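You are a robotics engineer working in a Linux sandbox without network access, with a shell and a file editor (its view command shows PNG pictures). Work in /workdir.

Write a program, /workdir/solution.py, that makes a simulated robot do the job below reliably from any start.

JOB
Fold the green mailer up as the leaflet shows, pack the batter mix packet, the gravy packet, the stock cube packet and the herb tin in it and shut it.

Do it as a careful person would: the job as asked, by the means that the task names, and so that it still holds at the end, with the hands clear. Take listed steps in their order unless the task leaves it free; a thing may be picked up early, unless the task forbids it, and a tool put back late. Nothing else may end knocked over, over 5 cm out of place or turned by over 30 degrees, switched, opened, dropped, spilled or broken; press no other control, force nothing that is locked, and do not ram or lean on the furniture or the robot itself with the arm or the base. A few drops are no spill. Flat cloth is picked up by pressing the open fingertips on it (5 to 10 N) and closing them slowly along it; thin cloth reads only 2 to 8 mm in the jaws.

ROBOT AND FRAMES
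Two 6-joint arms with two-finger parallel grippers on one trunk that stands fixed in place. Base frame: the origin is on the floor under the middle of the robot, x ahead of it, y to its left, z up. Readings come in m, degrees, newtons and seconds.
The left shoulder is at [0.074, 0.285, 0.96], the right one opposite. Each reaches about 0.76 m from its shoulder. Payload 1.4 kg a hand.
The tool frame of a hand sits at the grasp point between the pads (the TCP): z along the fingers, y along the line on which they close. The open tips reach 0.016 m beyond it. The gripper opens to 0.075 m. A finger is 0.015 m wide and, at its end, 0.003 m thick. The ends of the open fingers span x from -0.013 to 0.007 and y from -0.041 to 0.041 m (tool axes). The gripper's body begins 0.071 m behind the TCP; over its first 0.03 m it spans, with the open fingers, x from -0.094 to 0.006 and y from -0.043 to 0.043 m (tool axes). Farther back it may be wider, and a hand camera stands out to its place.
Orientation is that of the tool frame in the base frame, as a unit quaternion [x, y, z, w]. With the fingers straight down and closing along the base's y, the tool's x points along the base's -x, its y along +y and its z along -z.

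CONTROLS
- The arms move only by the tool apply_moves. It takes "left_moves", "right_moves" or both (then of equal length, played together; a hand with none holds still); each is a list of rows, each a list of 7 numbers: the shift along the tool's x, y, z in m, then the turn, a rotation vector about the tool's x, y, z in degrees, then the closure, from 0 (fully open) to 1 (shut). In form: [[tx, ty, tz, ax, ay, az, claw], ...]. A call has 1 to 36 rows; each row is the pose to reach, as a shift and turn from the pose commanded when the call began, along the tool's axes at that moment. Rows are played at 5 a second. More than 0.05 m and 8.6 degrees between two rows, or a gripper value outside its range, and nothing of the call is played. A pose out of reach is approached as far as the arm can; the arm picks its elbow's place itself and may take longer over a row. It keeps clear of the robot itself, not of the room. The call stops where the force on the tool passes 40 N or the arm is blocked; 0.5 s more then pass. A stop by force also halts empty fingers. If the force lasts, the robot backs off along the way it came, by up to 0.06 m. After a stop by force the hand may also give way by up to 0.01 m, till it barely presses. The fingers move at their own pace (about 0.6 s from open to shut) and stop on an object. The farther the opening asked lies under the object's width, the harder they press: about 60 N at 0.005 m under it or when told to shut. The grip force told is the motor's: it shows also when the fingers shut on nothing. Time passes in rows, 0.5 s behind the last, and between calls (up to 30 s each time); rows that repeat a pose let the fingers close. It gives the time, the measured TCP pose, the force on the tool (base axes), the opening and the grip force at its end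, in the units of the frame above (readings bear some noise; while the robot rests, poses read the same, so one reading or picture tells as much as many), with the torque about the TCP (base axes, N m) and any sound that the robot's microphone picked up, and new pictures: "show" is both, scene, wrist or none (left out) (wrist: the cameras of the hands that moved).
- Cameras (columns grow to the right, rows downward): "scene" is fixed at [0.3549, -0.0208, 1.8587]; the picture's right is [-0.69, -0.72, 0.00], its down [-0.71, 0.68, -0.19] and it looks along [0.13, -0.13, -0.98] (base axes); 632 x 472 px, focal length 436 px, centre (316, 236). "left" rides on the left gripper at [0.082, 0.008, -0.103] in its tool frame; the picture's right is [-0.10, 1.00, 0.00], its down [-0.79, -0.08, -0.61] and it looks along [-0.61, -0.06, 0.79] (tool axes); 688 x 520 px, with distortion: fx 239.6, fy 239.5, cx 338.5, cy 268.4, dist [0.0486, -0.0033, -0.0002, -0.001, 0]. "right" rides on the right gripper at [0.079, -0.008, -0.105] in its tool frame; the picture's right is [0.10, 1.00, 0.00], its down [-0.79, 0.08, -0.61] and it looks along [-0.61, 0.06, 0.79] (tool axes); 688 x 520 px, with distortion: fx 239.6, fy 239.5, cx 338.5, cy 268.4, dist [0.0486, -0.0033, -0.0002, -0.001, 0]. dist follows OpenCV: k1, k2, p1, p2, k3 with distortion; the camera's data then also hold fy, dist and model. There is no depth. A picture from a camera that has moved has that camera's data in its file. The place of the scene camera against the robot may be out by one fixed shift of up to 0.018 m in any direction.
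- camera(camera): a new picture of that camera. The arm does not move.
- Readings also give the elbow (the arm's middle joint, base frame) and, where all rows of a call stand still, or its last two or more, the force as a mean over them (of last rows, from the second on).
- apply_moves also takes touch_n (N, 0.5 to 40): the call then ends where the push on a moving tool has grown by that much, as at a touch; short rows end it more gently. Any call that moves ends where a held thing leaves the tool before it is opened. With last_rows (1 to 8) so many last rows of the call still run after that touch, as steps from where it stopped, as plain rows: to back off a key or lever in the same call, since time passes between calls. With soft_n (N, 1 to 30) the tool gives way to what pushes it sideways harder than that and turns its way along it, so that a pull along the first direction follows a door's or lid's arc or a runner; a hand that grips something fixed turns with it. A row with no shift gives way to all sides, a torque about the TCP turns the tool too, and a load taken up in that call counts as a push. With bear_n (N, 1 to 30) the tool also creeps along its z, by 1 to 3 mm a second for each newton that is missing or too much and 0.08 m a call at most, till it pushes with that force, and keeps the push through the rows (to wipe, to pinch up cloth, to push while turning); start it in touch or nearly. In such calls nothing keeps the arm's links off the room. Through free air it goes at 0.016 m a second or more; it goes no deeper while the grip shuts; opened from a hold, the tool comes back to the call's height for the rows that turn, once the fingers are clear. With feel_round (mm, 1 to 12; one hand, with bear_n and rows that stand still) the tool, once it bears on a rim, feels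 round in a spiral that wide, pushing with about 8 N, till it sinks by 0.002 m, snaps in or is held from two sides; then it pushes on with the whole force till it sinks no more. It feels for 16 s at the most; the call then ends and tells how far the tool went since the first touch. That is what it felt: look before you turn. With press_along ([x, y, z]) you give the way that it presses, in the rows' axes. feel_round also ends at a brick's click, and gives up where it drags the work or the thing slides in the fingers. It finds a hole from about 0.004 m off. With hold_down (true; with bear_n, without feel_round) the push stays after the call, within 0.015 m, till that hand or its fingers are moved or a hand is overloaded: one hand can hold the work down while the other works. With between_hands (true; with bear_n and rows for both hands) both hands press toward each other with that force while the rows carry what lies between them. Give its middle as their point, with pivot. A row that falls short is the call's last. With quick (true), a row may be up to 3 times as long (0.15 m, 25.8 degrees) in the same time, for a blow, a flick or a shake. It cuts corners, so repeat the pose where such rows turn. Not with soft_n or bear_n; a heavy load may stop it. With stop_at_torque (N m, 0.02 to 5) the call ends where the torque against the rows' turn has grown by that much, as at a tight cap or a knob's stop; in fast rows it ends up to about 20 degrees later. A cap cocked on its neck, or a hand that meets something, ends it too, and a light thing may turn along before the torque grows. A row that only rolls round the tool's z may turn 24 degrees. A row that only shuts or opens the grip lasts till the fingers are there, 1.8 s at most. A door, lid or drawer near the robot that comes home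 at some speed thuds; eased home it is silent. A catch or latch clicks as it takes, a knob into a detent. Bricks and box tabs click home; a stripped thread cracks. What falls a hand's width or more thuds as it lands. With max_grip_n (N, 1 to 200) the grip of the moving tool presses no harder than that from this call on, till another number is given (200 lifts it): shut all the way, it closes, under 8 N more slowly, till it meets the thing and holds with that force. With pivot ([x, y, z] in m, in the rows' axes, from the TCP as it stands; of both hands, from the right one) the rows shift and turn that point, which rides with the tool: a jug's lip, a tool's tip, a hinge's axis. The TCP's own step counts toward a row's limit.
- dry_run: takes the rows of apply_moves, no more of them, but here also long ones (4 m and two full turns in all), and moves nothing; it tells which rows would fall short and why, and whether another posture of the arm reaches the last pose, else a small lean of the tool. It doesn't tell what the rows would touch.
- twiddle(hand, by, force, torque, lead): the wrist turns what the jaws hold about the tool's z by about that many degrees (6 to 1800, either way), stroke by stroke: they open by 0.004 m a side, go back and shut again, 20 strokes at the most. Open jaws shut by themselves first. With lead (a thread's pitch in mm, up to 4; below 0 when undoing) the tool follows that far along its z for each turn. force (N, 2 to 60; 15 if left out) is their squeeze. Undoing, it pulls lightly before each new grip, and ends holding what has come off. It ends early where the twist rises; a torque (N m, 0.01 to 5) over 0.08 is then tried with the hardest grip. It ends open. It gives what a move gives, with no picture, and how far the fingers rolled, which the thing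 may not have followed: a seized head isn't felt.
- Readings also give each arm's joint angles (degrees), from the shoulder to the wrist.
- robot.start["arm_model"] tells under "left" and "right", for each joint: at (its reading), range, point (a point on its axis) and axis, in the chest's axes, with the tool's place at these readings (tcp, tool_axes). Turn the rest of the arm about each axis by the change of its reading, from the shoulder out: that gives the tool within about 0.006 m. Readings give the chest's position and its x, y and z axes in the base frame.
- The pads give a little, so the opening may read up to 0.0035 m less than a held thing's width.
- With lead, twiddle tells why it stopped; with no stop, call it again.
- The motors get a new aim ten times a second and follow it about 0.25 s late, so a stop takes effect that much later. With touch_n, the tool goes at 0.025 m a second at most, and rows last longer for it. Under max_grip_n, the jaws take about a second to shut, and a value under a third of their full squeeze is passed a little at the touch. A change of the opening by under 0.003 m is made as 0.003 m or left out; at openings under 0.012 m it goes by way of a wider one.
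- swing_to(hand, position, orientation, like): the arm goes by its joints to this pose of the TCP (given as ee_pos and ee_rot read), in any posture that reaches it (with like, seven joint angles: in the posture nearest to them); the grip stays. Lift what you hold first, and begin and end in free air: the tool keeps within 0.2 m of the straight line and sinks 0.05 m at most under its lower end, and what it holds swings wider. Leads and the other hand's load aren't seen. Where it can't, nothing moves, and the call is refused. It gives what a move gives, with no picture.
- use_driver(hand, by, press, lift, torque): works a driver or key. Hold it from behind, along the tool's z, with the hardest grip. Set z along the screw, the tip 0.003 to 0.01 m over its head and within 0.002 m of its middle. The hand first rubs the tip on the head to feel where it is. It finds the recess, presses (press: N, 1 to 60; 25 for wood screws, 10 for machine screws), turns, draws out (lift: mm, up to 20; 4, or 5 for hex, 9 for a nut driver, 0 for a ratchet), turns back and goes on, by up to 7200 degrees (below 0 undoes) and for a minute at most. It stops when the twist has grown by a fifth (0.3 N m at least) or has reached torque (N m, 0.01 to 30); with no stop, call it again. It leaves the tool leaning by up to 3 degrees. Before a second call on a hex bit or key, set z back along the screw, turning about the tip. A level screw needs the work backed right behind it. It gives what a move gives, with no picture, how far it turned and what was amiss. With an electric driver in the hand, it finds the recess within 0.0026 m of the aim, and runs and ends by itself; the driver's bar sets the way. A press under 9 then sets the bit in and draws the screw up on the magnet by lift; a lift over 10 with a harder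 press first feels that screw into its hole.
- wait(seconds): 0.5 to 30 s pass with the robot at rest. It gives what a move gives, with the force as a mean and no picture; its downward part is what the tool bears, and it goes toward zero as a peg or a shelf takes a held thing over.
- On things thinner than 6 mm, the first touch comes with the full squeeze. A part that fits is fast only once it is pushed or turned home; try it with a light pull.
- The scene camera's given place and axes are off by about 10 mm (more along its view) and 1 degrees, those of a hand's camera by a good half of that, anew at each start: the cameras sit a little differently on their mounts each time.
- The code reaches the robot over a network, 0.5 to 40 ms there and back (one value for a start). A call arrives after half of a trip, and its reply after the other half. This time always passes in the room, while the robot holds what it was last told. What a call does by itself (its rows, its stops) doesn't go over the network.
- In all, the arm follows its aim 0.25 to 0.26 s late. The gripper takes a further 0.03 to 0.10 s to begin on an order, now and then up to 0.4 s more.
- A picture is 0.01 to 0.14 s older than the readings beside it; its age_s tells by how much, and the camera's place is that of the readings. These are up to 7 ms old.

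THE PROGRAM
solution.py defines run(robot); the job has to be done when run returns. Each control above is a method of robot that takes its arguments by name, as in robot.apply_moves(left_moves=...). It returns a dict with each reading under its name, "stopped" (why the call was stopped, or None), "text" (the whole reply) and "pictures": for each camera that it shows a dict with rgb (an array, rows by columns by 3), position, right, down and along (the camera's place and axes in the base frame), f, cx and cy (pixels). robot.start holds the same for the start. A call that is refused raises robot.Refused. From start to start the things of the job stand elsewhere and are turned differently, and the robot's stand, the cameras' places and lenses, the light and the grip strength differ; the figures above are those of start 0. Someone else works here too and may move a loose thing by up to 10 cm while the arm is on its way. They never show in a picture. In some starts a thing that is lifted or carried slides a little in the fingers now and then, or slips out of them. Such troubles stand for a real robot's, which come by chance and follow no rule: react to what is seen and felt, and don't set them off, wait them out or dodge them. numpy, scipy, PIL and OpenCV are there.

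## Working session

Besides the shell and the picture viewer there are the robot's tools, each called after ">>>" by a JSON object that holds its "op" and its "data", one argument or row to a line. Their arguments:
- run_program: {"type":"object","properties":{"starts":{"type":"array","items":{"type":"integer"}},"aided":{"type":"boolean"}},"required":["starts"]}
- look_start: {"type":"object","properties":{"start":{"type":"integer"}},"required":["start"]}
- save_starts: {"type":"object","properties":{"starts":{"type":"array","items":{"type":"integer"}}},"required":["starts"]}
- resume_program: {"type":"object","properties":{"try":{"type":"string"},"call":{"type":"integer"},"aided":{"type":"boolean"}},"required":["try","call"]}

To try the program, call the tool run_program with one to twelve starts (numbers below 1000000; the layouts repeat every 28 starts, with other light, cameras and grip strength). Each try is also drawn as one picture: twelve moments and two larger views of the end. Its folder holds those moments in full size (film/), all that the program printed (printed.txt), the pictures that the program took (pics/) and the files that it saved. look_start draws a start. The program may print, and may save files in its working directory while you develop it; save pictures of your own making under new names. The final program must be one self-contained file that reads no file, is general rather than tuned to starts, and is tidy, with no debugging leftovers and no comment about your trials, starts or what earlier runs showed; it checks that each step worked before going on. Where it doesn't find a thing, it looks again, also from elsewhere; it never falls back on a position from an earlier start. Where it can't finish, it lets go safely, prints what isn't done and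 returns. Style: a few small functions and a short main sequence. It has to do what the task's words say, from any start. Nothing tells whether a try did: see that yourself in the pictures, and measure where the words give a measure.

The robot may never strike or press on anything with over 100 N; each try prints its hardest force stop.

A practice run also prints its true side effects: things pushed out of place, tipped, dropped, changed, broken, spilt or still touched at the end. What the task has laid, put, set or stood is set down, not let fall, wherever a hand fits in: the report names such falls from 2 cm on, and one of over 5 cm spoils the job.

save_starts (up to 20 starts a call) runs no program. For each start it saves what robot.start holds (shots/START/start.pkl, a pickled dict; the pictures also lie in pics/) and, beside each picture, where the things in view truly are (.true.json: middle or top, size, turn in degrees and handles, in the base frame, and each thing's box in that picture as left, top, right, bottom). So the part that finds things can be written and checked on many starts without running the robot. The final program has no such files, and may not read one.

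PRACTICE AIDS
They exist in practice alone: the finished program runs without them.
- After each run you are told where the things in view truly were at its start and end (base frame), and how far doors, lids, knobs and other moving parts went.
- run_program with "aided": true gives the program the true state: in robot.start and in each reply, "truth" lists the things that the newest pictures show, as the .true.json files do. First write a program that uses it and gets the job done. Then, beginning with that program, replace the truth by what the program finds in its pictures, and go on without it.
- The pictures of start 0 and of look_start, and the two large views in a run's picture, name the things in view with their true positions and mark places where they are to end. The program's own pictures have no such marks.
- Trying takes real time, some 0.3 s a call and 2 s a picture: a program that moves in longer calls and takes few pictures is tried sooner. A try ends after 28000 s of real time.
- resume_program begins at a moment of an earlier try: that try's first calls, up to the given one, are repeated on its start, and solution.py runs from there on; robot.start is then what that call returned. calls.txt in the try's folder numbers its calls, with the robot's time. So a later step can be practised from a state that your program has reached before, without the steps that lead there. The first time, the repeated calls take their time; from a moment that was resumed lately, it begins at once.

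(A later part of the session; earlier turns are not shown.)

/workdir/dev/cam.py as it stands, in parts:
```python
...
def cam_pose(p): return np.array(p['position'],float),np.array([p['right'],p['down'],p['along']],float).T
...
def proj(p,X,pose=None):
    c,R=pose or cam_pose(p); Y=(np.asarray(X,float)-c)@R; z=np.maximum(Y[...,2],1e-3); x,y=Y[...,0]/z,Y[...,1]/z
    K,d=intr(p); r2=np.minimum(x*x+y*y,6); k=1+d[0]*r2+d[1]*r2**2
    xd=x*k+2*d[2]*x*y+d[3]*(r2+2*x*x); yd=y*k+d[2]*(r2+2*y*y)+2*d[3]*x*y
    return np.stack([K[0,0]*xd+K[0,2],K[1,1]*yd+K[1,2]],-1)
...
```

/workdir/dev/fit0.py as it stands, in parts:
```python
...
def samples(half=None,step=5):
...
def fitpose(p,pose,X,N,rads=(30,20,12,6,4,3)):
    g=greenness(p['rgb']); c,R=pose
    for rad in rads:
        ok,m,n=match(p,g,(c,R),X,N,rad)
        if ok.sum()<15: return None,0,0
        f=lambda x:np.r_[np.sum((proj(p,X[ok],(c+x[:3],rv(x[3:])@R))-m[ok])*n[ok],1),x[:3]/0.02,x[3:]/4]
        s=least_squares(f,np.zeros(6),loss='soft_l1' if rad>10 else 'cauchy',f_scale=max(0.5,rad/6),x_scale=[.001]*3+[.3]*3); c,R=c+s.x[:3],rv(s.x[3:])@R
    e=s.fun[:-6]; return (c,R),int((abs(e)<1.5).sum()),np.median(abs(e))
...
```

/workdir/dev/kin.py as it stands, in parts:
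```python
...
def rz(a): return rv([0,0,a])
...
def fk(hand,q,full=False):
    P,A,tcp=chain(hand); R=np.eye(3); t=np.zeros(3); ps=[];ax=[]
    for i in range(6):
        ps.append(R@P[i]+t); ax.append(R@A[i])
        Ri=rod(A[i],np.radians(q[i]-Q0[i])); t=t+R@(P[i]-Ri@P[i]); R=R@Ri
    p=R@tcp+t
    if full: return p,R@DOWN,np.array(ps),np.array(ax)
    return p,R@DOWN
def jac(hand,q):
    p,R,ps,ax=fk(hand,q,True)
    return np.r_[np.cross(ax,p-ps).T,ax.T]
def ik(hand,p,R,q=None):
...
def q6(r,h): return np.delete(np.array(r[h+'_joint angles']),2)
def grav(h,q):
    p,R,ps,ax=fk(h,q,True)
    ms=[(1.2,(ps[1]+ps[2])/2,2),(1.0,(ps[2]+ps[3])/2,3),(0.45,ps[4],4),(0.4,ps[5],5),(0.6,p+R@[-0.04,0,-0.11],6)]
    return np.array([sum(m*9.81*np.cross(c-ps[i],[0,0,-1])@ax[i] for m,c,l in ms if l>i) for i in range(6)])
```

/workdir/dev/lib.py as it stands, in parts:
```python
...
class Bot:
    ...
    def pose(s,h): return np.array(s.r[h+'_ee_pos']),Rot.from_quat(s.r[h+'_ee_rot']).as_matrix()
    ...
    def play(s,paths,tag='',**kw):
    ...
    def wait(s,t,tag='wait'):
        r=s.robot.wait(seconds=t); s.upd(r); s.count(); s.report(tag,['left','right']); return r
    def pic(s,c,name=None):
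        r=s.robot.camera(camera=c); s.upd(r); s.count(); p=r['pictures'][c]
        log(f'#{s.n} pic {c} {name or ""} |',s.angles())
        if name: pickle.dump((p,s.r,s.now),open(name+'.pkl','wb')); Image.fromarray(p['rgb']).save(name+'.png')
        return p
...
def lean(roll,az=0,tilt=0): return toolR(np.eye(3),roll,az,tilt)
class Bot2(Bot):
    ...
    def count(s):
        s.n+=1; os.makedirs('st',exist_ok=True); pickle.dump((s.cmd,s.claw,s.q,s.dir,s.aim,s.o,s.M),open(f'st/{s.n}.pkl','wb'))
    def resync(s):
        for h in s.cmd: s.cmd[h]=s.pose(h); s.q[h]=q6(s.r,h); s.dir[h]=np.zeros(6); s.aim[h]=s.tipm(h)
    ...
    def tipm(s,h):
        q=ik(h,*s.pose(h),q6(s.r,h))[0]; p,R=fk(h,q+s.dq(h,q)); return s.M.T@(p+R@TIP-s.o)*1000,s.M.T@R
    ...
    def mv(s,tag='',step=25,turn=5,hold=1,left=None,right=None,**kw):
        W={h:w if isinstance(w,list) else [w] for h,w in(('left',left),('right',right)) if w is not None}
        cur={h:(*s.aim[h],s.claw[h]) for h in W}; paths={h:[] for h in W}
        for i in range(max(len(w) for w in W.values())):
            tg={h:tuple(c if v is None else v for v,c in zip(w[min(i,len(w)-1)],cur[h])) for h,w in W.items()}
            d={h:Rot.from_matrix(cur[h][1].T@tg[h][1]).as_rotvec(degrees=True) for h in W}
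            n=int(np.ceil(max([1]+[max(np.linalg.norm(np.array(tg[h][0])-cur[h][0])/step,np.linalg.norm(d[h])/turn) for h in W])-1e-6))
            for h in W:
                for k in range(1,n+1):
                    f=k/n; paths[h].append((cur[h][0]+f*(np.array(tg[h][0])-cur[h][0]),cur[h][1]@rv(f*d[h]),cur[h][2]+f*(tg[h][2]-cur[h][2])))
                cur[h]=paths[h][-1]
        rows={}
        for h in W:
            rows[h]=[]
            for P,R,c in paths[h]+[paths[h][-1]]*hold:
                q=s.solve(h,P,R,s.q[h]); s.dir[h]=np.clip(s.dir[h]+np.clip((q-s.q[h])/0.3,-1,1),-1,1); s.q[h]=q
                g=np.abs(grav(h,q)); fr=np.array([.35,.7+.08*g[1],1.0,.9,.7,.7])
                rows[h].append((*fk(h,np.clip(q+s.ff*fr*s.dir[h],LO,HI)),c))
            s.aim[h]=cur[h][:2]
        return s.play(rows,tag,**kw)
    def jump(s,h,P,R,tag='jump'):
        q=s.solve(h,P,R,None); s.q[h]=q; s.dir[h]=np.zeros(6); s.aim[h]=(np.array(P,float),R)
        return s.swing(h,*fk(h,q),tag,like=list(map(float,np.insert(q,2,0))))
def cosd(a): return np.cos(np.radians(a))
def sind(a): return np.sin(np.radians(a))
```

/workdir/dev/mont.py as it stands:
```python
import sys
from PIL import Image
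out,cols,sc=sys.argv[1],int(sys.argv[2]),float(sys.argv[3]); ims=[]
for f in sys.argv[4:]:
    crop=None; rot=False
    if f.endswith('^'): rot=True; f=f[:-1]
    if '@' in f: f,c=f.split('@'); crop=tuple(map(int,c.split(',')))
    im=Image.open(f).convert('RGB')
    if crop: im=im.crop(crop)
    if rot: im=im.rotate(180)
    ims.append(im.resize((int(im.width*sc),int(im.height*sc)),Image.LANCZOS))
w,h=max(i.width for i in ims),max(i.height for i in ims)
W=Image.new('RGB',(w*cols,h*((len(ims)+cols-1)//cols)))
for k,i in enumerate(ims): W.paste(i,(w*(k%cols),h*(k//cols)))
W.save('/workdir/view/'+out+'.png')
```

```bash
cd /workdir/runs/010_start21; python3 ../../dev/mont.py a 2 4 a.png@230,170,450,330^ ../008_start21/c_left_18.png@200,170,480,330^; cd ../../dev; python3 - <<'E'
from fit0 import *
p,r,t=pickle.load(open('/workdir/runs/010_start21/a.pkl','rb'))
o=np.array([0.4135,0.092,0.74]); M=rz(-101.5); X,N=samples()
P=np.array(r['left_ee_pos']); R=Rot.from_quat(r['left_ee_rot']).as_matrix(); c,Rc=cam_pose(p); cm,Rm=R.T@(c-P),R.T@Rc
q=q6(r,'left'); q=q+np.array([0.72,-5.33,3.98,-4.49,0.81,-0.48])+np.array([0,.25,.05,.07,.94,.24])*grav('left',q); P,R=fk('left',q)
p0=(M.T@(P+R@cm-o),M.T@R@Rm); pose,n,e=fitpose(p,p0,X,N,(12,6,4,3)); print(n,e,p0[0],pose[0])
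print('tip',pose[0]+pose[1]@Rm.T@(np.array([-0.003,0,.016])-cm), 'px',proj(p,pose[0]+pose[1]@Rm.T@(np.array([-0.003,0,.016])-cm),pose))
for x in(-0.013,0,0.007): print(x,proj(p,np.array([x,0,.016]),(cm,Rm)))
E
```

```text
81 0.15562343996524378 [ 0.0304 -0.1855  0.1185] [ 0.0398 -0.1858  0.1145]
tip [-0.0407 -0.1499 -0.0018] px [338.1099 253.1698]
-0.013 [339.6375 266.1985]
0 [337.6351 249.023 ]
0.007 [336.4604 238.954 ]
```

View /workdir/view/a.png

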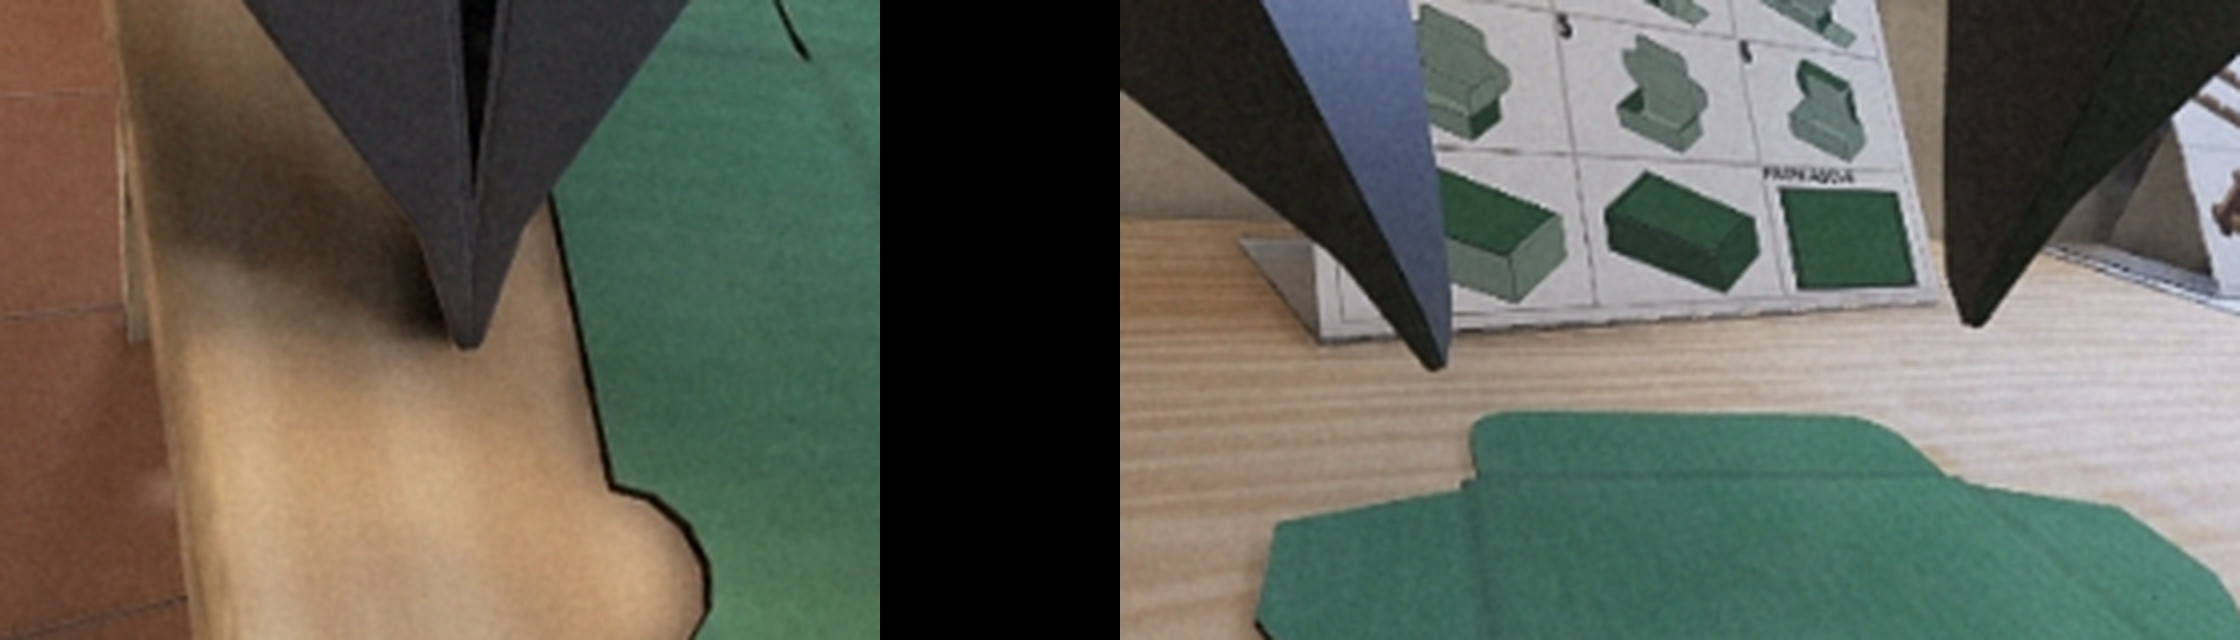

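```bash
cd /workdir; python3 - <<'E'
s=open('dev/lib.py').read()
s=s.replace("""pickle.dump((s.cmd,s.claw,s.q,s.dir,s.aim,s.o,s.M),open(f'st/{s.n}.pkl','wb'))""","""pickle.dump((s.cmd,s.claw,s.q,s.dir,s.aim,s.o,s.M),open(f'st/{s.n}.pkl','wb'))
        pickle.dump({k:v for k,v in s.r.items() if k!='pictures'},open(f'st/r{s.n}.pkl','wb'))""")
open('dev/lib.py','w').write(s)
E
cat > solution.py <<'E'
import sys; sys.path.insert(0,'/workdir/dev')
from lib import *
def run(robot):
    b=Bot2(robot); b.M=rz(-101.3); b.ff=0
    b.jump('right',(300,-50,200),lean(120,170,0))
    b.wait(1)
    for P,R in (((-50,-100,80),lean(90)),((-50,40,80),lean(90)),((-20,170,80),lean(90,70,25))):
        b.jump('left',P,R); b.wait(2)
        q0=b.q['left'].copy()
        for d in list(np.arange(0.75,6.1,0.75))+list(np.arange(5.25,-0.1,-0.75)):
            q=q0+d*np.array([1,-1,-1,-1,1,1])
            b.play({'left':[(*fk('left',q),1)]},'stair')
        b.wait(2)
        b.q['left']=q0
        b.mv(left=((P[0],P[1],20),R,1))
        for z in range(16,-9,-3): b.mv('down',left=((P[0],P[1],z),R,1))
        for dx in (8,16,0,-16,0): b.mv('side',left=((P[0]+dx,P[1],-8),R,1))
        b.mv(left=(P,R,1))
E
python3 dev/mock.py 21; grep '!' /tmp/mock/log.txt | head
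```

```text
mock done 107 calls 80 s
```

>>> {"op": "run_program", "data": {
  "starts": [21]
}}

```text
start 21: the program crashed; ended at 0 s after 0 calls; force stops 0; side effects: none; picture: runs/011_start21/film.png
truly, at the start (base frame, m): green mailer middle [0.414, 0.092, 0.741], turned -101.0 degrees; batter mix packet middle [0.533, -0.244, 0.755], turned -33.0 degrees; green mailer inside top [0.418, 0.091, 0.743], turned -101.0 degrees; gravy packet middle [0.489, -0.304, 0.754], turned -38.0 degrees; stock cube packet middle [0.445, -0.363, 0.753], turned -34.0 degrees; herb tin middle [0.401, -0.423, 0.754], turned -39.0 degrees; green mailer right front ear middle [0.291, -0.021, 0.741], turned to -0.0 degrees (shut 90.0, open 0.0); green mailer front wall middle [0.317, 0.112, 0.741], turned to 0.0 degrees (shut 90.0, open 0.0); green mailer right outer wall middle [0.386, -0.046, 0.741], turned to 0.0 degrees (shut 90.0, open 0.0); green mailer right wall top middle [0.378, -0.081, 0.741], turned to 0.0 degrees (shut 90.0, open 0.0); green mailer right inner wall middle [0.371, -0.116, 0.741], turned to 0.0 degrees (shut 90.0, open 0.0); green mailer right back ear middle [0.483, -0.06, 0.741], turned to 0.0 degrees (shut 90.0, open 0.0); small steel tray middle [0.469, -0.331, 0.746], turned -36.0 degrees; green mailer left front ear middle [0.345, 0.243, 0.741], turned to -0.0 degrees (shut 90.0, open 0.0); green mailer back wall middle [0.511, 0.072, 0.741], turned to -0.0 degrees (shut 90.0, open 0.0); green mailer left outer wall middle [0.442, 0.23, 0.741], turned to 0.0 degrees (shut 90.0, open 0.0)
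truly, at the end (base frame, m): green mailer middle [0.414, 0.092, 0.741], turned -101.0 degrees; batter mix packet middle [0.533, -0.244, 0.755], turned -33.0 degrees; green mailer inside top [0.418, 0.091, 0.743], turned -101.0 degrees; gravy packet middle [0.489, -0.304, 0.754], turned -38.0 degrees; stock cube packet middle [0.445, -0.363, 0.753], turned -34.0 degrees; herb tin middle [0.401, -0.423, 0.754], turned -39.0 degrees; green mailer right front ear middle [0.291, -0.021, 0.741], turned to -0.0 degrees (shut 90.0, open 0.0); green mailer front wall middle [0.317, 0.112, 0.741], turned to 0.0 degrees (shut 90.0, open 0.0); green mailer right outer wall middle [0.386, -0.046, 0.741], turned to 0.0 degrees (shut 90.0, open 0.0); green mailer right wall top middle [0.378, -0.081, 0.741], turned to 0.0 degrees (shut 90.0, open 0.0); green mailer right inner wall middle [0.371, -0.116, 0.741], turned to 0.0 degrees (shut 90.0, open 0.0); green mailer right back ear middle [0.483, -0.06, 0.741], turned to 0.0 degrees (shut 90.0, open 0.0); small steel tray middle [0.469, -0.331, 0.746], turned -36.0 degrees; green mailer left front ear middle [0.345, 0.243, 0.741], turned to -0.0 degrees (shut 90.0, open 0.0); green mailer back wall middle [0.511, 0.072, 0.741], turned to -0.0 degrees (shut 90.0, open 0.0); green mailer left outer wall middle [0.442, 0.23, 0.741], turned to 0.0 degrees (shut 90.0, open 0.0)
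truly, parts that move: green mailer right front ear turns from 90 (shut) to 0 (open) degrees: -0 at the start, -0 to -0 on the way, -0 at the end; green mailer front wall turns from 90 (shut) to 0 (open) degrees: 0 at the start, 0 to 0 on the way, 0 at the end; green mailer right outer wall turns from 90 (shut) to 0 (open) degrees: 0 at the start, 0 to 0 on the way, 0 at the end; green mailer right wall top turns from 90 (shut) to 0 (open) degrees: 0 at the start, 0 to 0 on the way, 0 at the end; green mailer right inner wall turns from 90 (shut) to 0 (open) degrees: 0 at the start, 0 to 0 on the way, 0 at the end; green mailer right back ear turns from 90 (shut) to 0 (open) degrees: 0 at the start, 0 to 0 on the way, 0 at the end; green mailer left front ear turns from 90 (shut) to 0 (open) degrees: -0 at the start, -0 to -0 on the way, -0 at the end; green mailer back wall turns from 90 (shut) to 0 (open) degrees: -0 at the start, -0 to -0 on the way, -0 at the end
Traceback (most recent call last):
  File "solution.py", line 4, in run
    b=Bot2(robot); b.M=rz(-101.3); b.ff=0
  File "/workdir/dev/lib.py", line 92, in __init__
    Bot.__init__(s,robot); s.cal=cal; s.o,s.M=s.frame()
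                                              ~~~~~~~^^
  File "/workdir/dev/lib.py", line 27, in frame
    m=s.truth['green mailer']; return np.array([m['centre'][0],m['centre'][1],0.74]),rz(m['yaw'])
      ~~~~~~~^^^^^^^^^^^^^^^^
KeyError: 'green mailer'
```

>>> {"op": "run_program", "data": {
  "starts": [21],
  "aided": true
}}

```text
start 21: the program ran to its end; ended at 104 s after 107 calls; force stops 0; side effects: none; picture: runs/012_start21/film.png
truly, at the start (base frame, m): green mailer middle [0.414, 0.092, 0.741], turned -101.0 degrees; batter mix packet middle [0.533, -0.244, 0.755], turned -33.0 degrees; green mailer inside top [0.418, 0.091, 0.743], turned -101.0 degrees; gravy packet middle [0.489, -0.304, 0.754], turned -38.0 degrees; stock cube packet middle [0.445, -0.363, 0.753], turned -34.0 degrees; herb tin middle [0.401, -0.423, 0.754], turned -39.0 degrees; green mailer right front ear middle [0.291, -0.021, 0.741], turned to -0.0 degrees (shut 90.0, open 0.0); green mailer front wall middle [0.317, 0.112, 0.741], turned to 0.0 degrees (shut 90.0, open 0.0); green mailer right outer wall middle [0.386, -0.046, 0.741], turned to 0.0 degrees (shut 90.0, open 0.0); green mailer right wall top middle [0.378, -0.081, 0.741], turned to 0.0 degrees (shut 90.0, open 0.0); green mailer right inner wall middle [0.371, -0.116, 0.741], turned to 0.0 degrees (shut 90.0, open 0.0); green mailer right back ear middle [0.483, -0.06, 0.741], turned to 0.0 degrees (shut 90.0, open 0.0); small steel tray middle [0.469, -0.331, 0.746], turned -36.0 degrees; green mailer left front ear middle [0.345, 0.243, 0.741], turned to -0.0 degrees (shut 90.0, open 0.0); green mailer back wall middle [0.511, 0.072, 0.741], turned to -0.0 degrees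 (shut 90.0, open 0.0); green mailer left outer wall middle [0.442, 0.23, 0.741], turned to 0.0 degrees (shut 90.0, open 0.0)
truly, at the end (base frame, m): green mailer middle [0.412, 0.09, 0.742], turned -101.0 degrees; batter mix packet middle [0.533, -0.244, 0.755], turned -33.0 degrees; green mailer inside top [0.416, 0.09, 0.743], turned -101.0 degrees; gravy packet middle [0.489, -0.304, 0.754], turned -38.0 degrees; stock cube packet middle [0.445, -0.363, 0.753], turned -34.0 degrees; herb tin middle [0.401, -0.423, 0.754], turned -39.0 degrees; green mailer lid middle [0.605, 0.051, 0.742], turned to 0.0 degrees (shut 90.0, open 0.0); green mailer back wall middle [0.51, 0.071, 0.742], turned to -0.0 degrees (shut 90.0, open 0.0); green mailer left lid wing middle [0.63, 0.17, 0.742], turned to 0.0 degrees (shut 90.0, open 0.0); green mailer left back ear middle [0.535, 0.203, 0.742], turned to 0.0 degrees (shut 90.0, open 0.0); green mailer tuck flap middle [0.697, 0.033, 0.742], turned to 0.0 degrees (shut 90.0, open 0.0); green mailer right lid wing middle [0.582, -0.068, 0.742], turned to 0.0 degrees (shut 90.0, open 0.0); green mailer right back ear middle [0.481, -0.061, 0.742], turned to 0.0 degrees (shut 90.0, open 0.0); green mailer left outer wall middle [0.44, 0.229, 0.742], turned to 0.0 degrees (shut 90.0, open 0.0); green mailer left wall top middle [0.447, 0.264, 0.742], turned to -0.0 degrees (shut 90.0, open 0.0); green mailer right inner wall middle [0.37, -0.118, 0.742], turned to -0.0 degrees (shut 90.0, open 0.0)
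truly, parts that move: green mailer right front ear turns from 90 (shut) to 0 (open) degrees: -0 at the start, -0 to -0 on the way, 0 at the end; green mailer front wall turns from 90 (shut) to 0 (open) degrees: 0 at the start, 0 to 0 on the way, 0 at the end; green mailer right outer wall turns from 90 (shut) to 0 (open) degrees: 0 at the start, 0 to 0 on the way, 0 at the end; green mailer right wall top turns from 90 (shut) to 0 (open) degrees: 0 at the start, 0 to 0 on the way, -0 at the end; green mailer right inner wall turns from 90 (shut) to 0 (open) degrees: 0 at the start, 0 to 0 on the way, -0 at the end; green mailer right back ear turns from 90 (shut) to 0 (open) degrees: 0 at the start, 0 to 0 on the way, 0 at the end; green mailer left front ear turns from 90 (shut) to 0 (open) degrees: -0 at the start, -0 to -0 on the way, 0 at the end; green mailer back wall turns from 90 (shut) to 0 (open) degrees: -0 at the start, -0 to -0 on the way, -0 at the end
```

```bash
cd /workdir/runs; cd $(ls | tail -1); pwd; cat > /workdir/dev/jl.py <<'E'
import sys,pickle; sys.path.insert(0,'/workdir/dev')
from kin import *
def rec(n,h,d='.'):
    r=pickle.load(open(f'{d}/st/r{n}.pkl','rb')); cmd=pickle.load(open(f'{d}/st/{n}.pkl','rb'))[0]
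    q=q6(r,h); q=ik(h,np.array(r[h+'_ee_pos']),Rot.from_quat(r[h+'_ee_rot']).as_matrix(),q)[0]*0.3+0.7*q; qc=ik(h,*cmd[h],q)[0]
    return q,qc,jac(h,q).T@np.r_[r[h+'_contact_force'],r[h+'_ft_torque']],r
if __name__=='__main__':
    f=lambda v:' '.join(f'{x:5.1f}' for x in v)
    for n in eval(sys.argv[2]):
        q,qc,t,r=rec(n,sys.argv[1]); print(n,'q',f(q),'| e',f(qc-q),'| t',f(t),'| F',f(r[sys.argv[1]+'_contact_force']))
E
python3 /workdir/dev/jl.py left "list(range(3,37))+[39,41,43,46,49,51,55,56]+list(range(60,72))+[74,76,78,81,84,86,90]"
```

```text
/workdir/runs/012_start21
3 q  24.8  25.6 106.5  53.5  89.9  18.1 | e   0.2   0.5   0.7  -3.1  -0.7  -3.2 | t  -0.0  -0.1  -0.1  -0.0   0.0  -0.0 | F   0.2   0.0   0.2
4 q  24.7  25.6 106.5  51.2  89.8  15.5 | e   0.3   0.5   0.7  -0.7  -0.6  -0.6 | t   0.0  -0.1  -0.2  -0.1   0.0   0.0 | F   0.4  -0.3   0.3
5 q  25.4  25.5 106.6  50.2  89.9  15.5 | e   0.4  -0.2  -0.1  -0.6   0.0   0.1 | t  -0.2  -0.0  -0.3  -0.2   0.2  -0.1 | F   1.2   0.4  -0.3
6 q  25.9  25.5 106.6  49.7  89.9  15.8 | e   0.6  -1.0  -0.9  -0.8   0.8   0.6 | t  -0.1   0.3   0.2   0.0   0.1  -0.0 | F   0.0   0.4  -0.8
7 q  26.8  25.1 106.3  48.8  90.6  16.5 | e   0.5  -1.3  -1.4  -0.6   0.8   0.7 | t  -0.1   0.1  -0.1  -0.1   0.0   0.0 | F   0.4  -0.1  -0.4
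8 q  27.6  24.4 105.6  48.0  91.2  17.1 | e   0.4  -1.4  -1.4  -0.6   0.9   0.8 | t   0.0   0.2   0.3   0.2  -0.0  -0.0 | F  -0.7   0.3  -0.3
9 q  28.4  23.9 104.6  47.3  91.9  18.0 | e   0.4  -1.6  -1.1  -0.7   1.0   0.6 | t   0.1   0.1  -0.1  -0.2  -0.1  -0.0 | F   0.4  -0.6  -0.6
10 q  29.0  23.2 103.6  46.7  92.8  18.8 | e   0.5  -1.6  -0.9  -0.8   0.9   0.6 | t  -0.1   0.1   0.1   0.1   0.0  -0.0 | F   0.2   0.4  -0.1
11 q  30.0  22.4 103.2  45.7  93.9  19.7 | e   0.3  -1.6  -1.3  -0.5   0.5   0.4 | t  -0.1   0.3   0.1  -0.1   0.1  -0.0 | F   0.6   0.1  -1.1
12 q  30.5  21.9 102.2  45.1  94.3  20.4 | e   0.5  -1.8  -1.0  -0.7   0.9   0.5 | t  -0.2   0.2   0.1  -0.0   0.1  -0.1 | F   0.6   0.5  -0.7
13 q  30.3  21.9 102.1  45.1  94.4  20.3 | e  -0.0  -1.1  -0.1   0.1   0.0  -0.2 | t   0.1   0.1  -0.1  -0.2  -0.0   0.1 | F   0.4  -0.7  -0.4
14 q  30.1  22.0 102.3  45.2  94.3  20.0 | e  -0.6  -0.4   0.4   0.7  -0.6  -0.5 | t   0.2  -0.2  -0.7  -0.5  -0.1   0.1 | F   1.3  -1.7  -0.1
15 q  28.9  22.0 102.8  45.8  93.4  19.1 | e  -0.1   0.3   0.6   0.9  -0.5  -0.4 | t   0.3  -0.1  -0.4  -0.3  -0.2   0.1 | F   0.6  -1.4   0.0
16 q  28.4  22.1 103.8  46.6  92.9  18.4 | e  -0.4   1.0   0.4   0.8  -0.7  -0.5 | t  -0.1  -0.1  -0.2  -0.1   0.0   0.0 | F   0.5  -0.1   0.1
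17 q  27.5  22.6 104.3  47.5  92.0  17.8 | e  -0.2   1.2   0.7   0.7  -0.6  -0.7 | t  -0.1  -0.1  -0.2  -0.1   0.1  -0.0 | F   0.5   0.1   0.0
18 q  26.8  23.4 105.3  48.0  91.4  16.9 | e  -0.3   1.1   0.4   0.9  -0.7  -0.5 | t  -0.0  -0.4  -0.4  -0.1  -0.0   0.0 | F   0.5  -0.2   1.1
19 q  26.1  24.0 106.0  48.8  90.7  16.3 | e  -0.4   1.3   0.5   0.8  -0.8  -0.7 | t  -0.1  -0.2  -0.1   0.1   0.0   0.1 | F  -0.1   0.2   0.7
20 q  25.4  24.7 107.0  49.3  89.9  15.6 | e  -0.4   1.4   0.2   1.1  -0.7  -0.7 | t   0.1   0.3   0.4   0.2  -0.1   0.0 | F  -1.1   0.0  -0.6
21 q  25.3  24.7 107.1  49.4  89.8  15.5 | e  -0.3   1.4   0.1   1.0  -0.6  -0.6 | t   0.4  -0.5  -0.5  -0.1  -0.2   0.1 | F  -0.2  -1.4   1.6
22 q  25.3  33.0 111.4  38.4  89.8  15.5 | e  -0.3   0.9   0.3  -0.3  -0.6  -0.6 | t   0.0  -0.2   0.1   0.2   0.0   0.0 | F  -0.5   0.1   1.3
23 q  25.3  33.6 111.4  37.9  89.8  15.1 | e  -0.3   0.9   0.5  -0.6  -0.6  -0.2 | t   0.1  -0.1   0.0   0.0  -0.0   0.1 | F  -0.3  -0.3   0.3
24 q  25.3  34.0 111.3  37.5  89.7  15.1 | e  -0.3   0.9   0.8  -0.9  -0.5  -0.2 | t   0.1  -0.5  -0.3   0.0  -0.1   0.0 | F   0.3  -0.4   1.6
25 q  25.3  34.4 111.3  37.0  89.7  15.1 | e  -0.3   1.0   0.9  -0.9  -0.5  -0.2 | t   0.2   0.1  -0.1  -0.1  -0.1   0.0 | F   0.2  -0.8  -0.4
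26 q  25.3  34.9 111.4  36.2  89.7  15.2 | e  -0.3   0.9   0.9  -0.7  -0.5  -0.3 | t   0.0  -0.2  -0.2  -0.1   0.0   0.0 | F   0.4  -0.3   0.5
27 q  25.3  35.3 111.4  35.7  89.7  15.2 | e  -0.3   1.0   1.0  -0.8  -0.5  -0.3 | t   0.1   0.2   0.2   0.0  -0.0   0.0 | F  -0.3  -0.1  -0.4
28 q  25.3  35.8 111.4  35.3  89.7  15.2 | e  -0.3   1.0   1.1  -1.1  -0.5  -0.3 | t   0.1  -0.4  -0.3   0.0  -0.1   0.1 | F   0.2  -0.5   1.2
29 q  25.3  36.1 111.7  34.8  89.7  15.2 | e  -0.3   1.2   1.0  -1.1  -0.5  -0.3 | t   0.3  -0.1   0.1   0.2  -0.1   0.0 | F  -0.7  -0.5   0.8
30 q  25.3  36.2 111.7  34.8  89.7  15.2 | e  -0.3   1.6   1.0  -1.7  -0.5  -0.3 | t   0.1  -1.4  -0.7   0.2  -0.1   0.1 | F   0.0  -0.5   4.8
31 q  25.3  36.2 111.7  34.8  89.7  15.2 | e  -0.3   2.1   1.1  -2.2  -0.5  -0.3 | t  -0.3  -1.7  -0.8   0.3   0.0  -0.0 | F   0.6   0.6   6.0
32 q  25.6  36.2 111.7  34.8  89.7  15.3 | e   0.7   2.4   0.5  -2.0  -0.5   0.9 | t  -0.5  -2.2  -0.8   0.5   0.2  -0.1 | F   0.2   1.7   8.1
33 q  26.3  36.4 111.2  35.4  90.8  15.9 | e   1.3   2.5   0.4  -2.3  -1.6   1.6 | t  -0.8  -2.4  -0.3   1.1   0.4  -0.2 | F  -0.8   3.5   9.9
34 q  25.4  36.5 111.2  35.3  89.9  15.3 | e  -0.4   1.8   1.6  -2.8  -0.7  -0.4 | t   0.1  -1.8  -0.6   0.5  -0.1  -0.0 | F  -0.6   0.1   6.9
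35 q  23.4  36.5 111.4  34.9  86.6  13.7 | e  -1.0   1.3   2.4  -2.8   2.6  -1.4 | t   0.6  -3.6  -2.1   0.2  -0.6   0.2 | F   0.5  -2.7  11.5
36 q  24.3  36.5 111.4  35.0  87.5  14.3 | e   0.7   1.8   1.4  -2.5   1.7   0.6 | t  -0.2  -4.4  -1.9   0.9  -0.2   0.0 | F   0.0   0.6  15.7
39 q  21.1  53.4  58.6  69.9  88.8  11.3 | e  -0.3   1.2  -0.8   0.4   0.4  -0.6 | t   0.1   0.6   0.9   0.6  -0.0   0.0 | F  -2.8   0.9  -0.8
41 q  21.9  53.4  56.8  69.6  89.9  11.6 | e   0.4  -0.3  -0.4  -0.9   0.8   0.6 | t  -0.4   0.4   0.6   0.5   0.2  -0.0 | F  -1.5   1.6  -0.3
43 q  23.5  53.3  55.3  68.2  91.6  13.1 | e   0.3  -1.7  -0.4  -0.9   0.6   0.6 | t  -0.1   0.4  -0.1  -0.4   0.0  -0.0 | F   1.5  -0.4  -1.2
46 q  25.6  52.0  52.5  66.6  93.7  15.3 | e   0.5  -2.6   0.1  -1.6   0.7   0.6 | t   0.2   0.2  -0.0  -0.1  -0.1   0.0 | F   0.4  -0.6  -0.5
49 q  25.9  50.3  52.4  65.5  94.2  16.0 | e  -0.6  -0.2   1.0   0.3  -0.5  -0.8 | t  -0.1   0.1   0.1   0.1   0.1   0.0 | F  -0.2   0.3  -0.2
51 q  24.2  50.3  54.2  66.3  92.8  14.3 | e  -0.4   1.3   0.7   0.9  -0.6  -0.6 | t   0.1  -0.4  -0.1   0.1  -0.0   0.0 | F  -0.4   0.0   0.9
55 q  21.2  52.8  57.6  69.4  90.1  11.4 | e  -0.4   1.8   0.2   0.9  -0.9  -0.7 | t  -0.0  -0.3  -0.2  -0.0   0.0  -0.0 | F   0.1   0.1   0.6
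56 q  21.2  52.8  57.7  69.4  90.0  11.4 | e  -0.4   1.8   0.2   0.8  -0.8  -0.7 | t   0.2  -0.2  -0.1   0.1  -0.1   0.0 | F  -0.3  -0.4   0.6
60 q  21.3  58.4  63.5  59.1  89.9  11.5 | e  -0.5   1.7   0.6  -0.6  -0.7  -0.8 | t   0.3   0.1   0.0  -0.1  -0.1   0.0 | F  -0.1  -0.8  -0.4
61 q  21.3  58.6  63.7  58.7  89.9  11.5 | e  -0.5   1.7   0.6  -0.6  -0.7  -0.8 | t   0.2  -0.8  -0.5   0.0  -0.1   0.0 | F   0.3  -0.5   1.8
62 q  21.3  58.9  63.8  58.3  89.9  11.5 | e  -0.5   1.7   0.6  -0.6  -0.7  -0.8 | t   0.0  -0.5  -0.3   0.0  -0.0   0.0 | F   0.3  -0.2   1.1
63 q  21.3  59.6  63.7  58.2  89.9  11.5 | e  -0.5   1.4   0.8  -0.9  -0.7  -0.8 | t  -0.3  -0.2  -0.0   0.1   0.1   0.0 | F   0.0   0.6   0.5
64 q  21.3  60.0  63.7  57.4  89.9  11.5 | e  -0.5   1.3   0.9  -0.6  -0.8  -0.8 | t   0.0  -0.3  -0.2  -0.0  -0.0   0.0 | F   0.3  -0.2   0.7
65 q  21.3  59.9  64.4  56.8  89.9  11.5 | e  -0.5   1.7   0.4  -0.4  -0.8  -0.8 | t   0.3  -0.3  -0.0   0.2  -0.1   0.1 | F  -0.7  -0.6   1.1
66 q  21.3  60.3  64.7  56.2  89.9  11.5 | e  -0.5   1.7   0.2  -0.3  -0.8  -0.8 | t  -0.1  -0.0  -0.0   0.0   0.1  -0.0 | F   0.1   0.2   0.1
67 q  21.6  60.4  64.6  56.3  89.9  11.6 | e   0.1   1.9  -0.4  -0.0  -0.7   0.0 | t  -0.2  -0.4   0.0   0.3   0.1  -0.0 | F  -0.7   0.7   1.5
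68 q  22.1  60.7  64.0  56.8  90.0  11.9 | e   0.6   2.0  -0.6  -0.1  -0.8   0.7 | t  -0.2  -0.8   0.3   0.8   0.1  -0.1 | F  -2.3   1.6   3.1
69 q  21.5  60.6  64.2  56.5  89.5  11.6 | e  -0.7   1.4   0.7  -0.6  -0.3  -0.9 | t  -0.0  -0.5  -0.2   0.0   0.0   0.0 | F   0.2  -0.1   1.1
70 q  20.4  60.5  64.5  56.2  87.0  10.6 | e  -1.5   0.8   1.6  -0.9   2.2  -1.8 | t   0.8  -3.9  -2.7  -0.5  -0.5   0.2 | F   2.8  -3.4   7.6
71 q  20.7  60.5  64.5  56.2  86.9  10.7 | e   0.1   1.4   0.4  -0.3   2.3   0.0 | t   0.2  -3.3  -1.9  -0.0  -0.3   0.0 | F   1.2  -0.9   7.3
74 q  20.3  60.5  45.9  51.6  85.4  11.0 | e  -0.3   1.5  -0.9  -1.0  -0.7  -0.1 | t  -0.1   0.6   0.9   0.9   0.0  -0.1 | F  -3.0   1.4  -0.2
76 q  20.9  60.4  44.6  50.2  85.7  11.5 | e   0.6   0.2  -1.0  -1.1   0.5   0.9 | t  -0.2   0.6   0.8   0.6   0.0  -0.0 | F  -2.0   1.3  -0.6
78 q  22.5  60.5  42.4  49.2  87.1  13.2 | e   0.5  -1.4  -0.4  -1.5   0.6   0.7 | t  -0.4   0.2   0.2   0.2   0.1  -0.1 | F  -0.3   0.9  -0.2
81 q  24.9  59.5  39.7  46.8  89.2  15.3 | e   0.4  -2.7   0.1  -1.4   0.7   0.9 | t  -0.1   0.6   0.2  -0.1   0.1  -0.0 | F   1.1  -0.3  -1.1
84 q  25.0  58.2  40.4  45.5  89.8  16.2 | e  -0.5  -0.6   0.1   0.6  -0.6  -0.8 | t  -0.1  -0.7  -0.6  -0.3   0.1   0.0 | F   1.0  -0.3   1.0
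86 q  23.4  58.3  41.6  46.9  88.3  14.5 | e  -0.4   0.7   0.5   0.8  -0.6  -0.6 | t   0.1   0.2  -0.1  -0.3  -0.1   0.0 | F   1.3  -0.8  -0.5
90 q  20.4  61.0  43.6  49.9  85.3  11.5 | e  -0.4   1.1   1.4   0.8  -0.6  -0.6 | t  -0.1  -0.5  -0.2   0.0   0.0   0.0 | F  -0.4   0.2   0.9
```

```bash
cd /workdir; python3 - <<'E'
s=open('dev/lib.py').read()
s=s.replace("fr=np.array([.35,.7+.08*g[1],1.0,.9,.7,.7])","fr=fric(h,q)")
s=s.replace("CAL21=","""def fric(h,q): return np.array([.35,.5+.09*abs(grav(h,q)[1]),.6,.7,.65,.6])
CAL21=""")
s=s.replace("""    def jump(s""","""    def settle(s,*hands,n=3,tol=1.0):
        for it in range(n):
            rows={}
            for h in hands:
                if np.linalg.norm(s.tipm(h)[0]-s.aim[h][0])<tol: continue
                q=ik(h,*s.pose(h),q6(s.r,h))[0]; qc=ik(h,*s.cmd[h],q)[0]; e=s.q[h]-q; fr=fric(h,q)
                new=np.where(np.sign(e)*(qc-q)>0.6*fr,qc+e,s.q[h]+0.9*fr*np.sign(e)); new=np.where(abs(e)<0.12,qc,new)
                s.dir[h]=np.where(abs(e)<0.12,s.dir[h],np.sign(e)); rows[h]=[(*fk(h,new),s.claw[h])]
            if not rows: break
            s.play(rows,'settle')
    def force(s,h): return s.M.T@np.array(s.r.get(h+'_mean force',s.r[h+'_contact_force']))
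    def land(s,h,f=3,dz=1.5,zmin=-25):
        while s.force(h)[2]<f and s.aim[h][0][2]>zmin:
            s.mv('land',hold=2,**{h:(s.aim[h][0]-[0,0,dz],None,None)})
    def jump(s""")
open('dev/lib.py','w').write(s)
E
cat > solution.py <<'E'
import sys; sys.path.insert(0,'/workdir/dev')
from lib import *
def run(robot):
    b=Bot2(robot); b.M=rz(-101.3)
    Rr=lean(120,170,30); Rl=lean(180,90,15)
    b.jump('left',(-50,-150,120),Rl)
    b.jump('right',(70,0,120),Rr)
    b.mv(left=((-50,-136,20),Rl,1),right=((70,0,20),Rr,1),hold=2)
    b.mv('hold',step=5,right=((70,0,-12),Rr,1))
    b.mv(step=3,left=((-50,-136,9),Rl,1)); b.settle('left')
    b.land('left'); z=b.aim['left'][0][2]
    b.pic('left','a')
    b.mv('preload',step=3,left=((-50,-118,z),Rl,1))
    for k in range(1,8):
        b.mv('lift',step=0.7,left=((-50,-118,z+2*k),Rl,1))
    b.pic('left','b')
    for a in (20,30,45,60,75,90):
        b.mv(f'a{a}',step=4,left=((-50,-66-52*cosd(a),52*sind(a)),Rl,1))
    b.mv('back',left=((-50,-130,60),Rl,1),step=10,hold=2)
    b.wait(2); b.wait(10); b.wait(30)
    b.pic('scene','s2')
E
python3 dev/mock.py 21; grep '!' /tmp/mock/log.txt | head
```

```text
mock done 52 calls 56 s
```

>>> {"op": "run_program", "data": {
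  "starts": [21],
  "aided": true
}}

```text
start 21: the program ran to its end; ended at 81 s after 33 calls; force stops 0; side effects: kit box is still touched; picture: runs/013_start21/film.png
truly, at the start (base frame, m): green mailer middle [0.414, 0.092, 0.741], turned -101.0 degrees; batter mix packet middle [0.533, -0.244, 0.755], turned -33.0 degrees; green mailer inside top [0.418, 0.091, 0.743], turned -101.0 degrees; gravy packet middle [0.489, -0.304, 0.754], turned -38.0 degrees; stock cube packet middle [0.445, -0.363, 0.753], turned -34.0 degrees; herb tin middle [0.401, -0.423, 0.754], turned -39.0 degrees; green mailer right front ear middle [0.291, -0.021, 0.741], turned to -0.0 degrees (shut 90.0, open 0.0); green mailer front wall middle [0.317, 0.112, 0.741], turned to 0.0 degrees (shut 90.0, open 0.0); green mailer right outer wall middle [0.386, -0.046, 0.741], turned to 0.0 degrees (shut 90.0, open 0.0); green mailer right wall top middle [0.378, -0.081, 0.741], turned to 0.0 degrees (shut 90.0, open 0.0); green mailer right inner wall middle [0.371, -0.116, 0.741], turned to 0.0 degrees (shut 90.0, open 0.0); green mailer right back ear middle [0.483, -0.06, 0.741], turned to 0.0 degrees (shut 90.0, open 0.0); small steel tray middle [0.469, -0.331, 0.746], turned -36.0 degrees; green mailer left front ear middle [0.345, 0.243, 0.741], turned to -0.0 degrees (shut 90.0, open 0.0); green mailer back wall middle [0.511, 0.072, 0.741], turned to -0.0 degrees (shut 90.0, open 0.0); green mailer left outer wall middle [0.442, 0.23, 0.741], turned to 0.0 degrees (shut 90.0, open 0.0)
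truly, at the end (base frame, m): green mailer middle [0.418, 0.097, 0.741], turned -102.0 degrees; batter mix packet middle [0.533, -0.244, 0.755], turned -33.0 degrees; green mailer inside top [0.422, 0.096, 0.743], turned -102.0 degrees; gravy packet middle [0.489, -0.304, 0.754], turned -38.0 degrees; stock cube packet middle [0.445, -0.363, 0.753], turned -34.0 degrees; herb tin middle [0.401, -0.423, 0.754], turned -39.0 degrees; green mailer right outer wall middle [0.388, -0.041, 0.742], turned to 0.0 degrees (shut 90.0, open 0.0); green mailer front wall middle [0.321, 0.118, 0.742], turned to 0.0 degrees (shut 90.0, open 0.0); green mailer right wall top middle [0.381, -0.076, 0.742], turned to -0.0 degrees (shut 90.0, open 0.0); green mailer right front ear middle [0.294, -0.014, 0.742], turned to -0.0 degrees (shut 90.0, open 0.0); green mailer right back ear middle [0.485, -0.055, 0.742], turned to 0.0 degrees (shut 90.0, open 0.0); green mailer left front ear middle [0.35, 0.249, 0.742], turned to -0.0 degrees (shut 90.0, open 0.0); green mailer back wall middle [0.515, 0.076, 0.741], turned to -0.0 degrees (shut 90.0, open 0.0); green mailer right inner wall middle [0.373, -0.11, 0.742], turned to -0.0 degrees (shut 90.0, open 0.0); green mailer left outer wall middle [0.447, 0.235, 0.741], turned to -0.0 degrees (shut 90.0, open 0.0); green mailer right lid wing middle [0.586, -0.063, 0.742], turned to 0.0 degrees (shut 90.0, open 0.0)
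truly, parts that move: green mailer right front ear turns from 90 (shut) to 0 (open) degrees: -0 at the start, -0 to -0 on the way, -0 at the end; green mailer front wall turns from 90 (shut) to 0 (open) degrees: 0 at the start, 0 to 0 on the way, 0 at the end; green mailer right outer wall turns from 90 (shut) to 0 (open) degrees: 0 at the start, 0 to 0 on the way, 0 at the end; green mailer right wall top turns from 90 (shut) to 0 (open) degrees: 0 at the start, 0 to 0 on the way, -0 at the end; green mailer right inner wall turns from 90 (shut) to 0 (open) degrees: 0 at the start, 0 to 0 on the way, -0 at the end; green mailer right back ear turns from 90 (shut) to 0 (open) degrees: 0 at the start, 0 to 0 on the way, 0 at the end; green mailer left front ear turns from 90 (shut) to 0 (open) degrees: -0 at the start, -0 to -0 on the way, -0 at the end; green mailer back wall turns from 90 (shut) to 0 (open) degrees: -0 at the start, -0 to -0 on the way, -0 at the end
```

```bash
cd /workdir/runs; cd $(ls | tail -1); pwd; cat log.txt
```

```text
/workdir/runs/013_start21
#1 jump | l(-49 -160 118) e(1 -10 -2) r(-3 1 -3) F(1 0 2) g75 | M(0 0 1 y0 t0)   
#2 jump | r(88 -17 109) e(18 -17 -11) r(-2 -5 2) F(0 -1 -1) g75 | M(0 0 1 y0 t0)   
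#3  | l(-49 -140 16) e(1 -4 -4) r(-1 0 0) F(0 0 0) g0 | r(70 0 20) e(0 0 0) r(0 -1 1) F(0 0 1) g0 | M(0 0 1 y0 t0)   
#4 hold | r(65 0 6) e(-5 0 18) r(0 1 1) F(3 -1 9) g0 | M(-3 1 1 y-1 t0)   
#5  | l(-50 -138 8) e(0 -2 -1) r(-1 0 0) F(1 1 1) g0 | M(-4 1 1 y-1 t0)   
#6 settle | l(-51 -138 8) e(-1 -2 -1) r(0 0 0) F(0 1 -1) g0 | M(-4 1 1 y-1 t0)   
#7 settle | l(-50 -138 8) e(0 -2 -1) r(0 0 0) F(0 0 0) g0 | M(-4 1 1 y-1 t0)   
#8 settle | l(-50 -136 10) e(0 0 1) r(0 0 0) F(0 0 -2) g0 | M(-4 1 1 y-1 t0)   
#9 land | l(-50 -136 9) e(0 0 2) r(0 0 0) F(0 -1 1) g0 | M(-4 1 1 y-1 t0)   
#10 land | l(-50 -137 5) e(0 -1 -1) r(0 0 0) F(-1 -1 2) g0 | M(-4 1 1 y-1 t0)   
#11 land | l(-50 -135 4) e(0 1 0) r(0 0 0) F(0 0 2) g0 | M(-4 1 1 y-1 t0)   
#12 land | l(-50 -135 4) e(0 1 1) r(0 0 0) F(-1 -1 4) g0 | M(-4 1 1 y-1 t0)   
#13 pic left a | 
#14 preload | l(-51 -134 4) e(-1 -16 1) r(-3 0 0) F(-2 -7 16) g0 | M(-4 1 1 y-1 t0)   
#15 lift | l(-51 -133 4) e(-1 -15 -1) r(-3 0 -1) F(0 -5 4) g0 | M(-4 1 1 y-1 t0)   
#16 lift | l(-51 -133 4) e(-1 -15 -3) r(-3 0 -1) F(0 -3 3) g0 | M(-4 1 1 y-1 t0)   
#17 lift | l(-51 -128 7) e(-1 -10 -2) r(-2 0 -1) F(-1 0 -2) g0 | M(-5 2 1 y-1 t0)   
#18 lift | l(-51 -125 9) e(-1 -7 -2) r(-1 0 -1) F(0 1 -2) g0 | M(-5 2 1 y-1 t0)   
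#19 lift | l(-50 -123 11) e(0 -5 -2) r(-1 0 -1) F(0 0 -2) g0 | M(-5 2 1 y-1 t0)   
#20 lift | l(-50 -121 13) e(0 -3 -2) r(0 0 -1) F(1 -1 -2) g0 | M(-5 2 1 y-1 t0)   
#21 lift | l(-50 -121 16) e(0 -3 -1) r(0 0 -1) F(0 0 -1) g0 | M(-5 2 1 y-1 t0)   
#22 pic left b | 
#23 a20 | l(-49 -116 18) e(1 -1 1) r(0 0 -1) F(0 0 1) g0 | M(-5 2 1 y-1 t0)   
#24 a30 | l(-49 -115 25) e(1 -4 -1) r(-1 0 -1) F(0 0 -1) g0 | M(-5 2 1 y-1 t0)   
#25 a45 | l(-49 -105 34) e(1 -2 -3) r(-1 0 0) F(0 0 0) g0 | M(-5 2 1 y-1 t0)   
#26 a60 | l(-48 -96 42) e(2 -4 -3) r(0 0 0) F(1 -1 -1) g0 | M(-6 3 1 y-1 t0)   
#27 a75 | l(-49 -83 48) e(1 -3 -2) r(0 0 0) F(0 -2 0) g0 | M(-6 3 1 y-1 t0)   
#28 a90 | l(-50 -69 50) e(0 -3 -2) r(-1 0 0) F(-1 -2 -1) g0 | M(-6 3 1 y-1 t0)   
#29 back | l(-50 -128 60) e(0 2 0) r(0 0 0) F(0 2 1) g0 | M(-6 3 1 y-1 t0)   
#30 wait | l(-50 -128 60) e(0 2 0) r(0 0 0) F(0 1 -1) g0 | r(63 0 6) e(-7 0 18) r(0 2 1) F(3 -1 8) g0 | M(-6 3 1 y-1 t0)   
#31 wait | l(-50 -128 60) e(0 2 0) r(0 0 0) F(0 1 0) g0 | r(63 0 6) e(-7 0 18) r(0 2 1) F(3 -1 8) g0 | M(-6 3 1 y-1 t0)   
#32 wait | l(-50 -128 60) e(0 2 0) r(0 0 0) F(0 1 -1) g0 | r(63 1 5) e(-7 1 17) r(0 2 1) F(3 0 8) g0 | M(-6 3 1 y-1 t0)   
#33 pic scene s2 | 
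```

```bash
cd /workdir/runs/013_start21; python3 ../../dev/mont.py a 2 4 a.png@250,190,420,310^ b.png@250,190,420,310^
```

```text
(no output)
```

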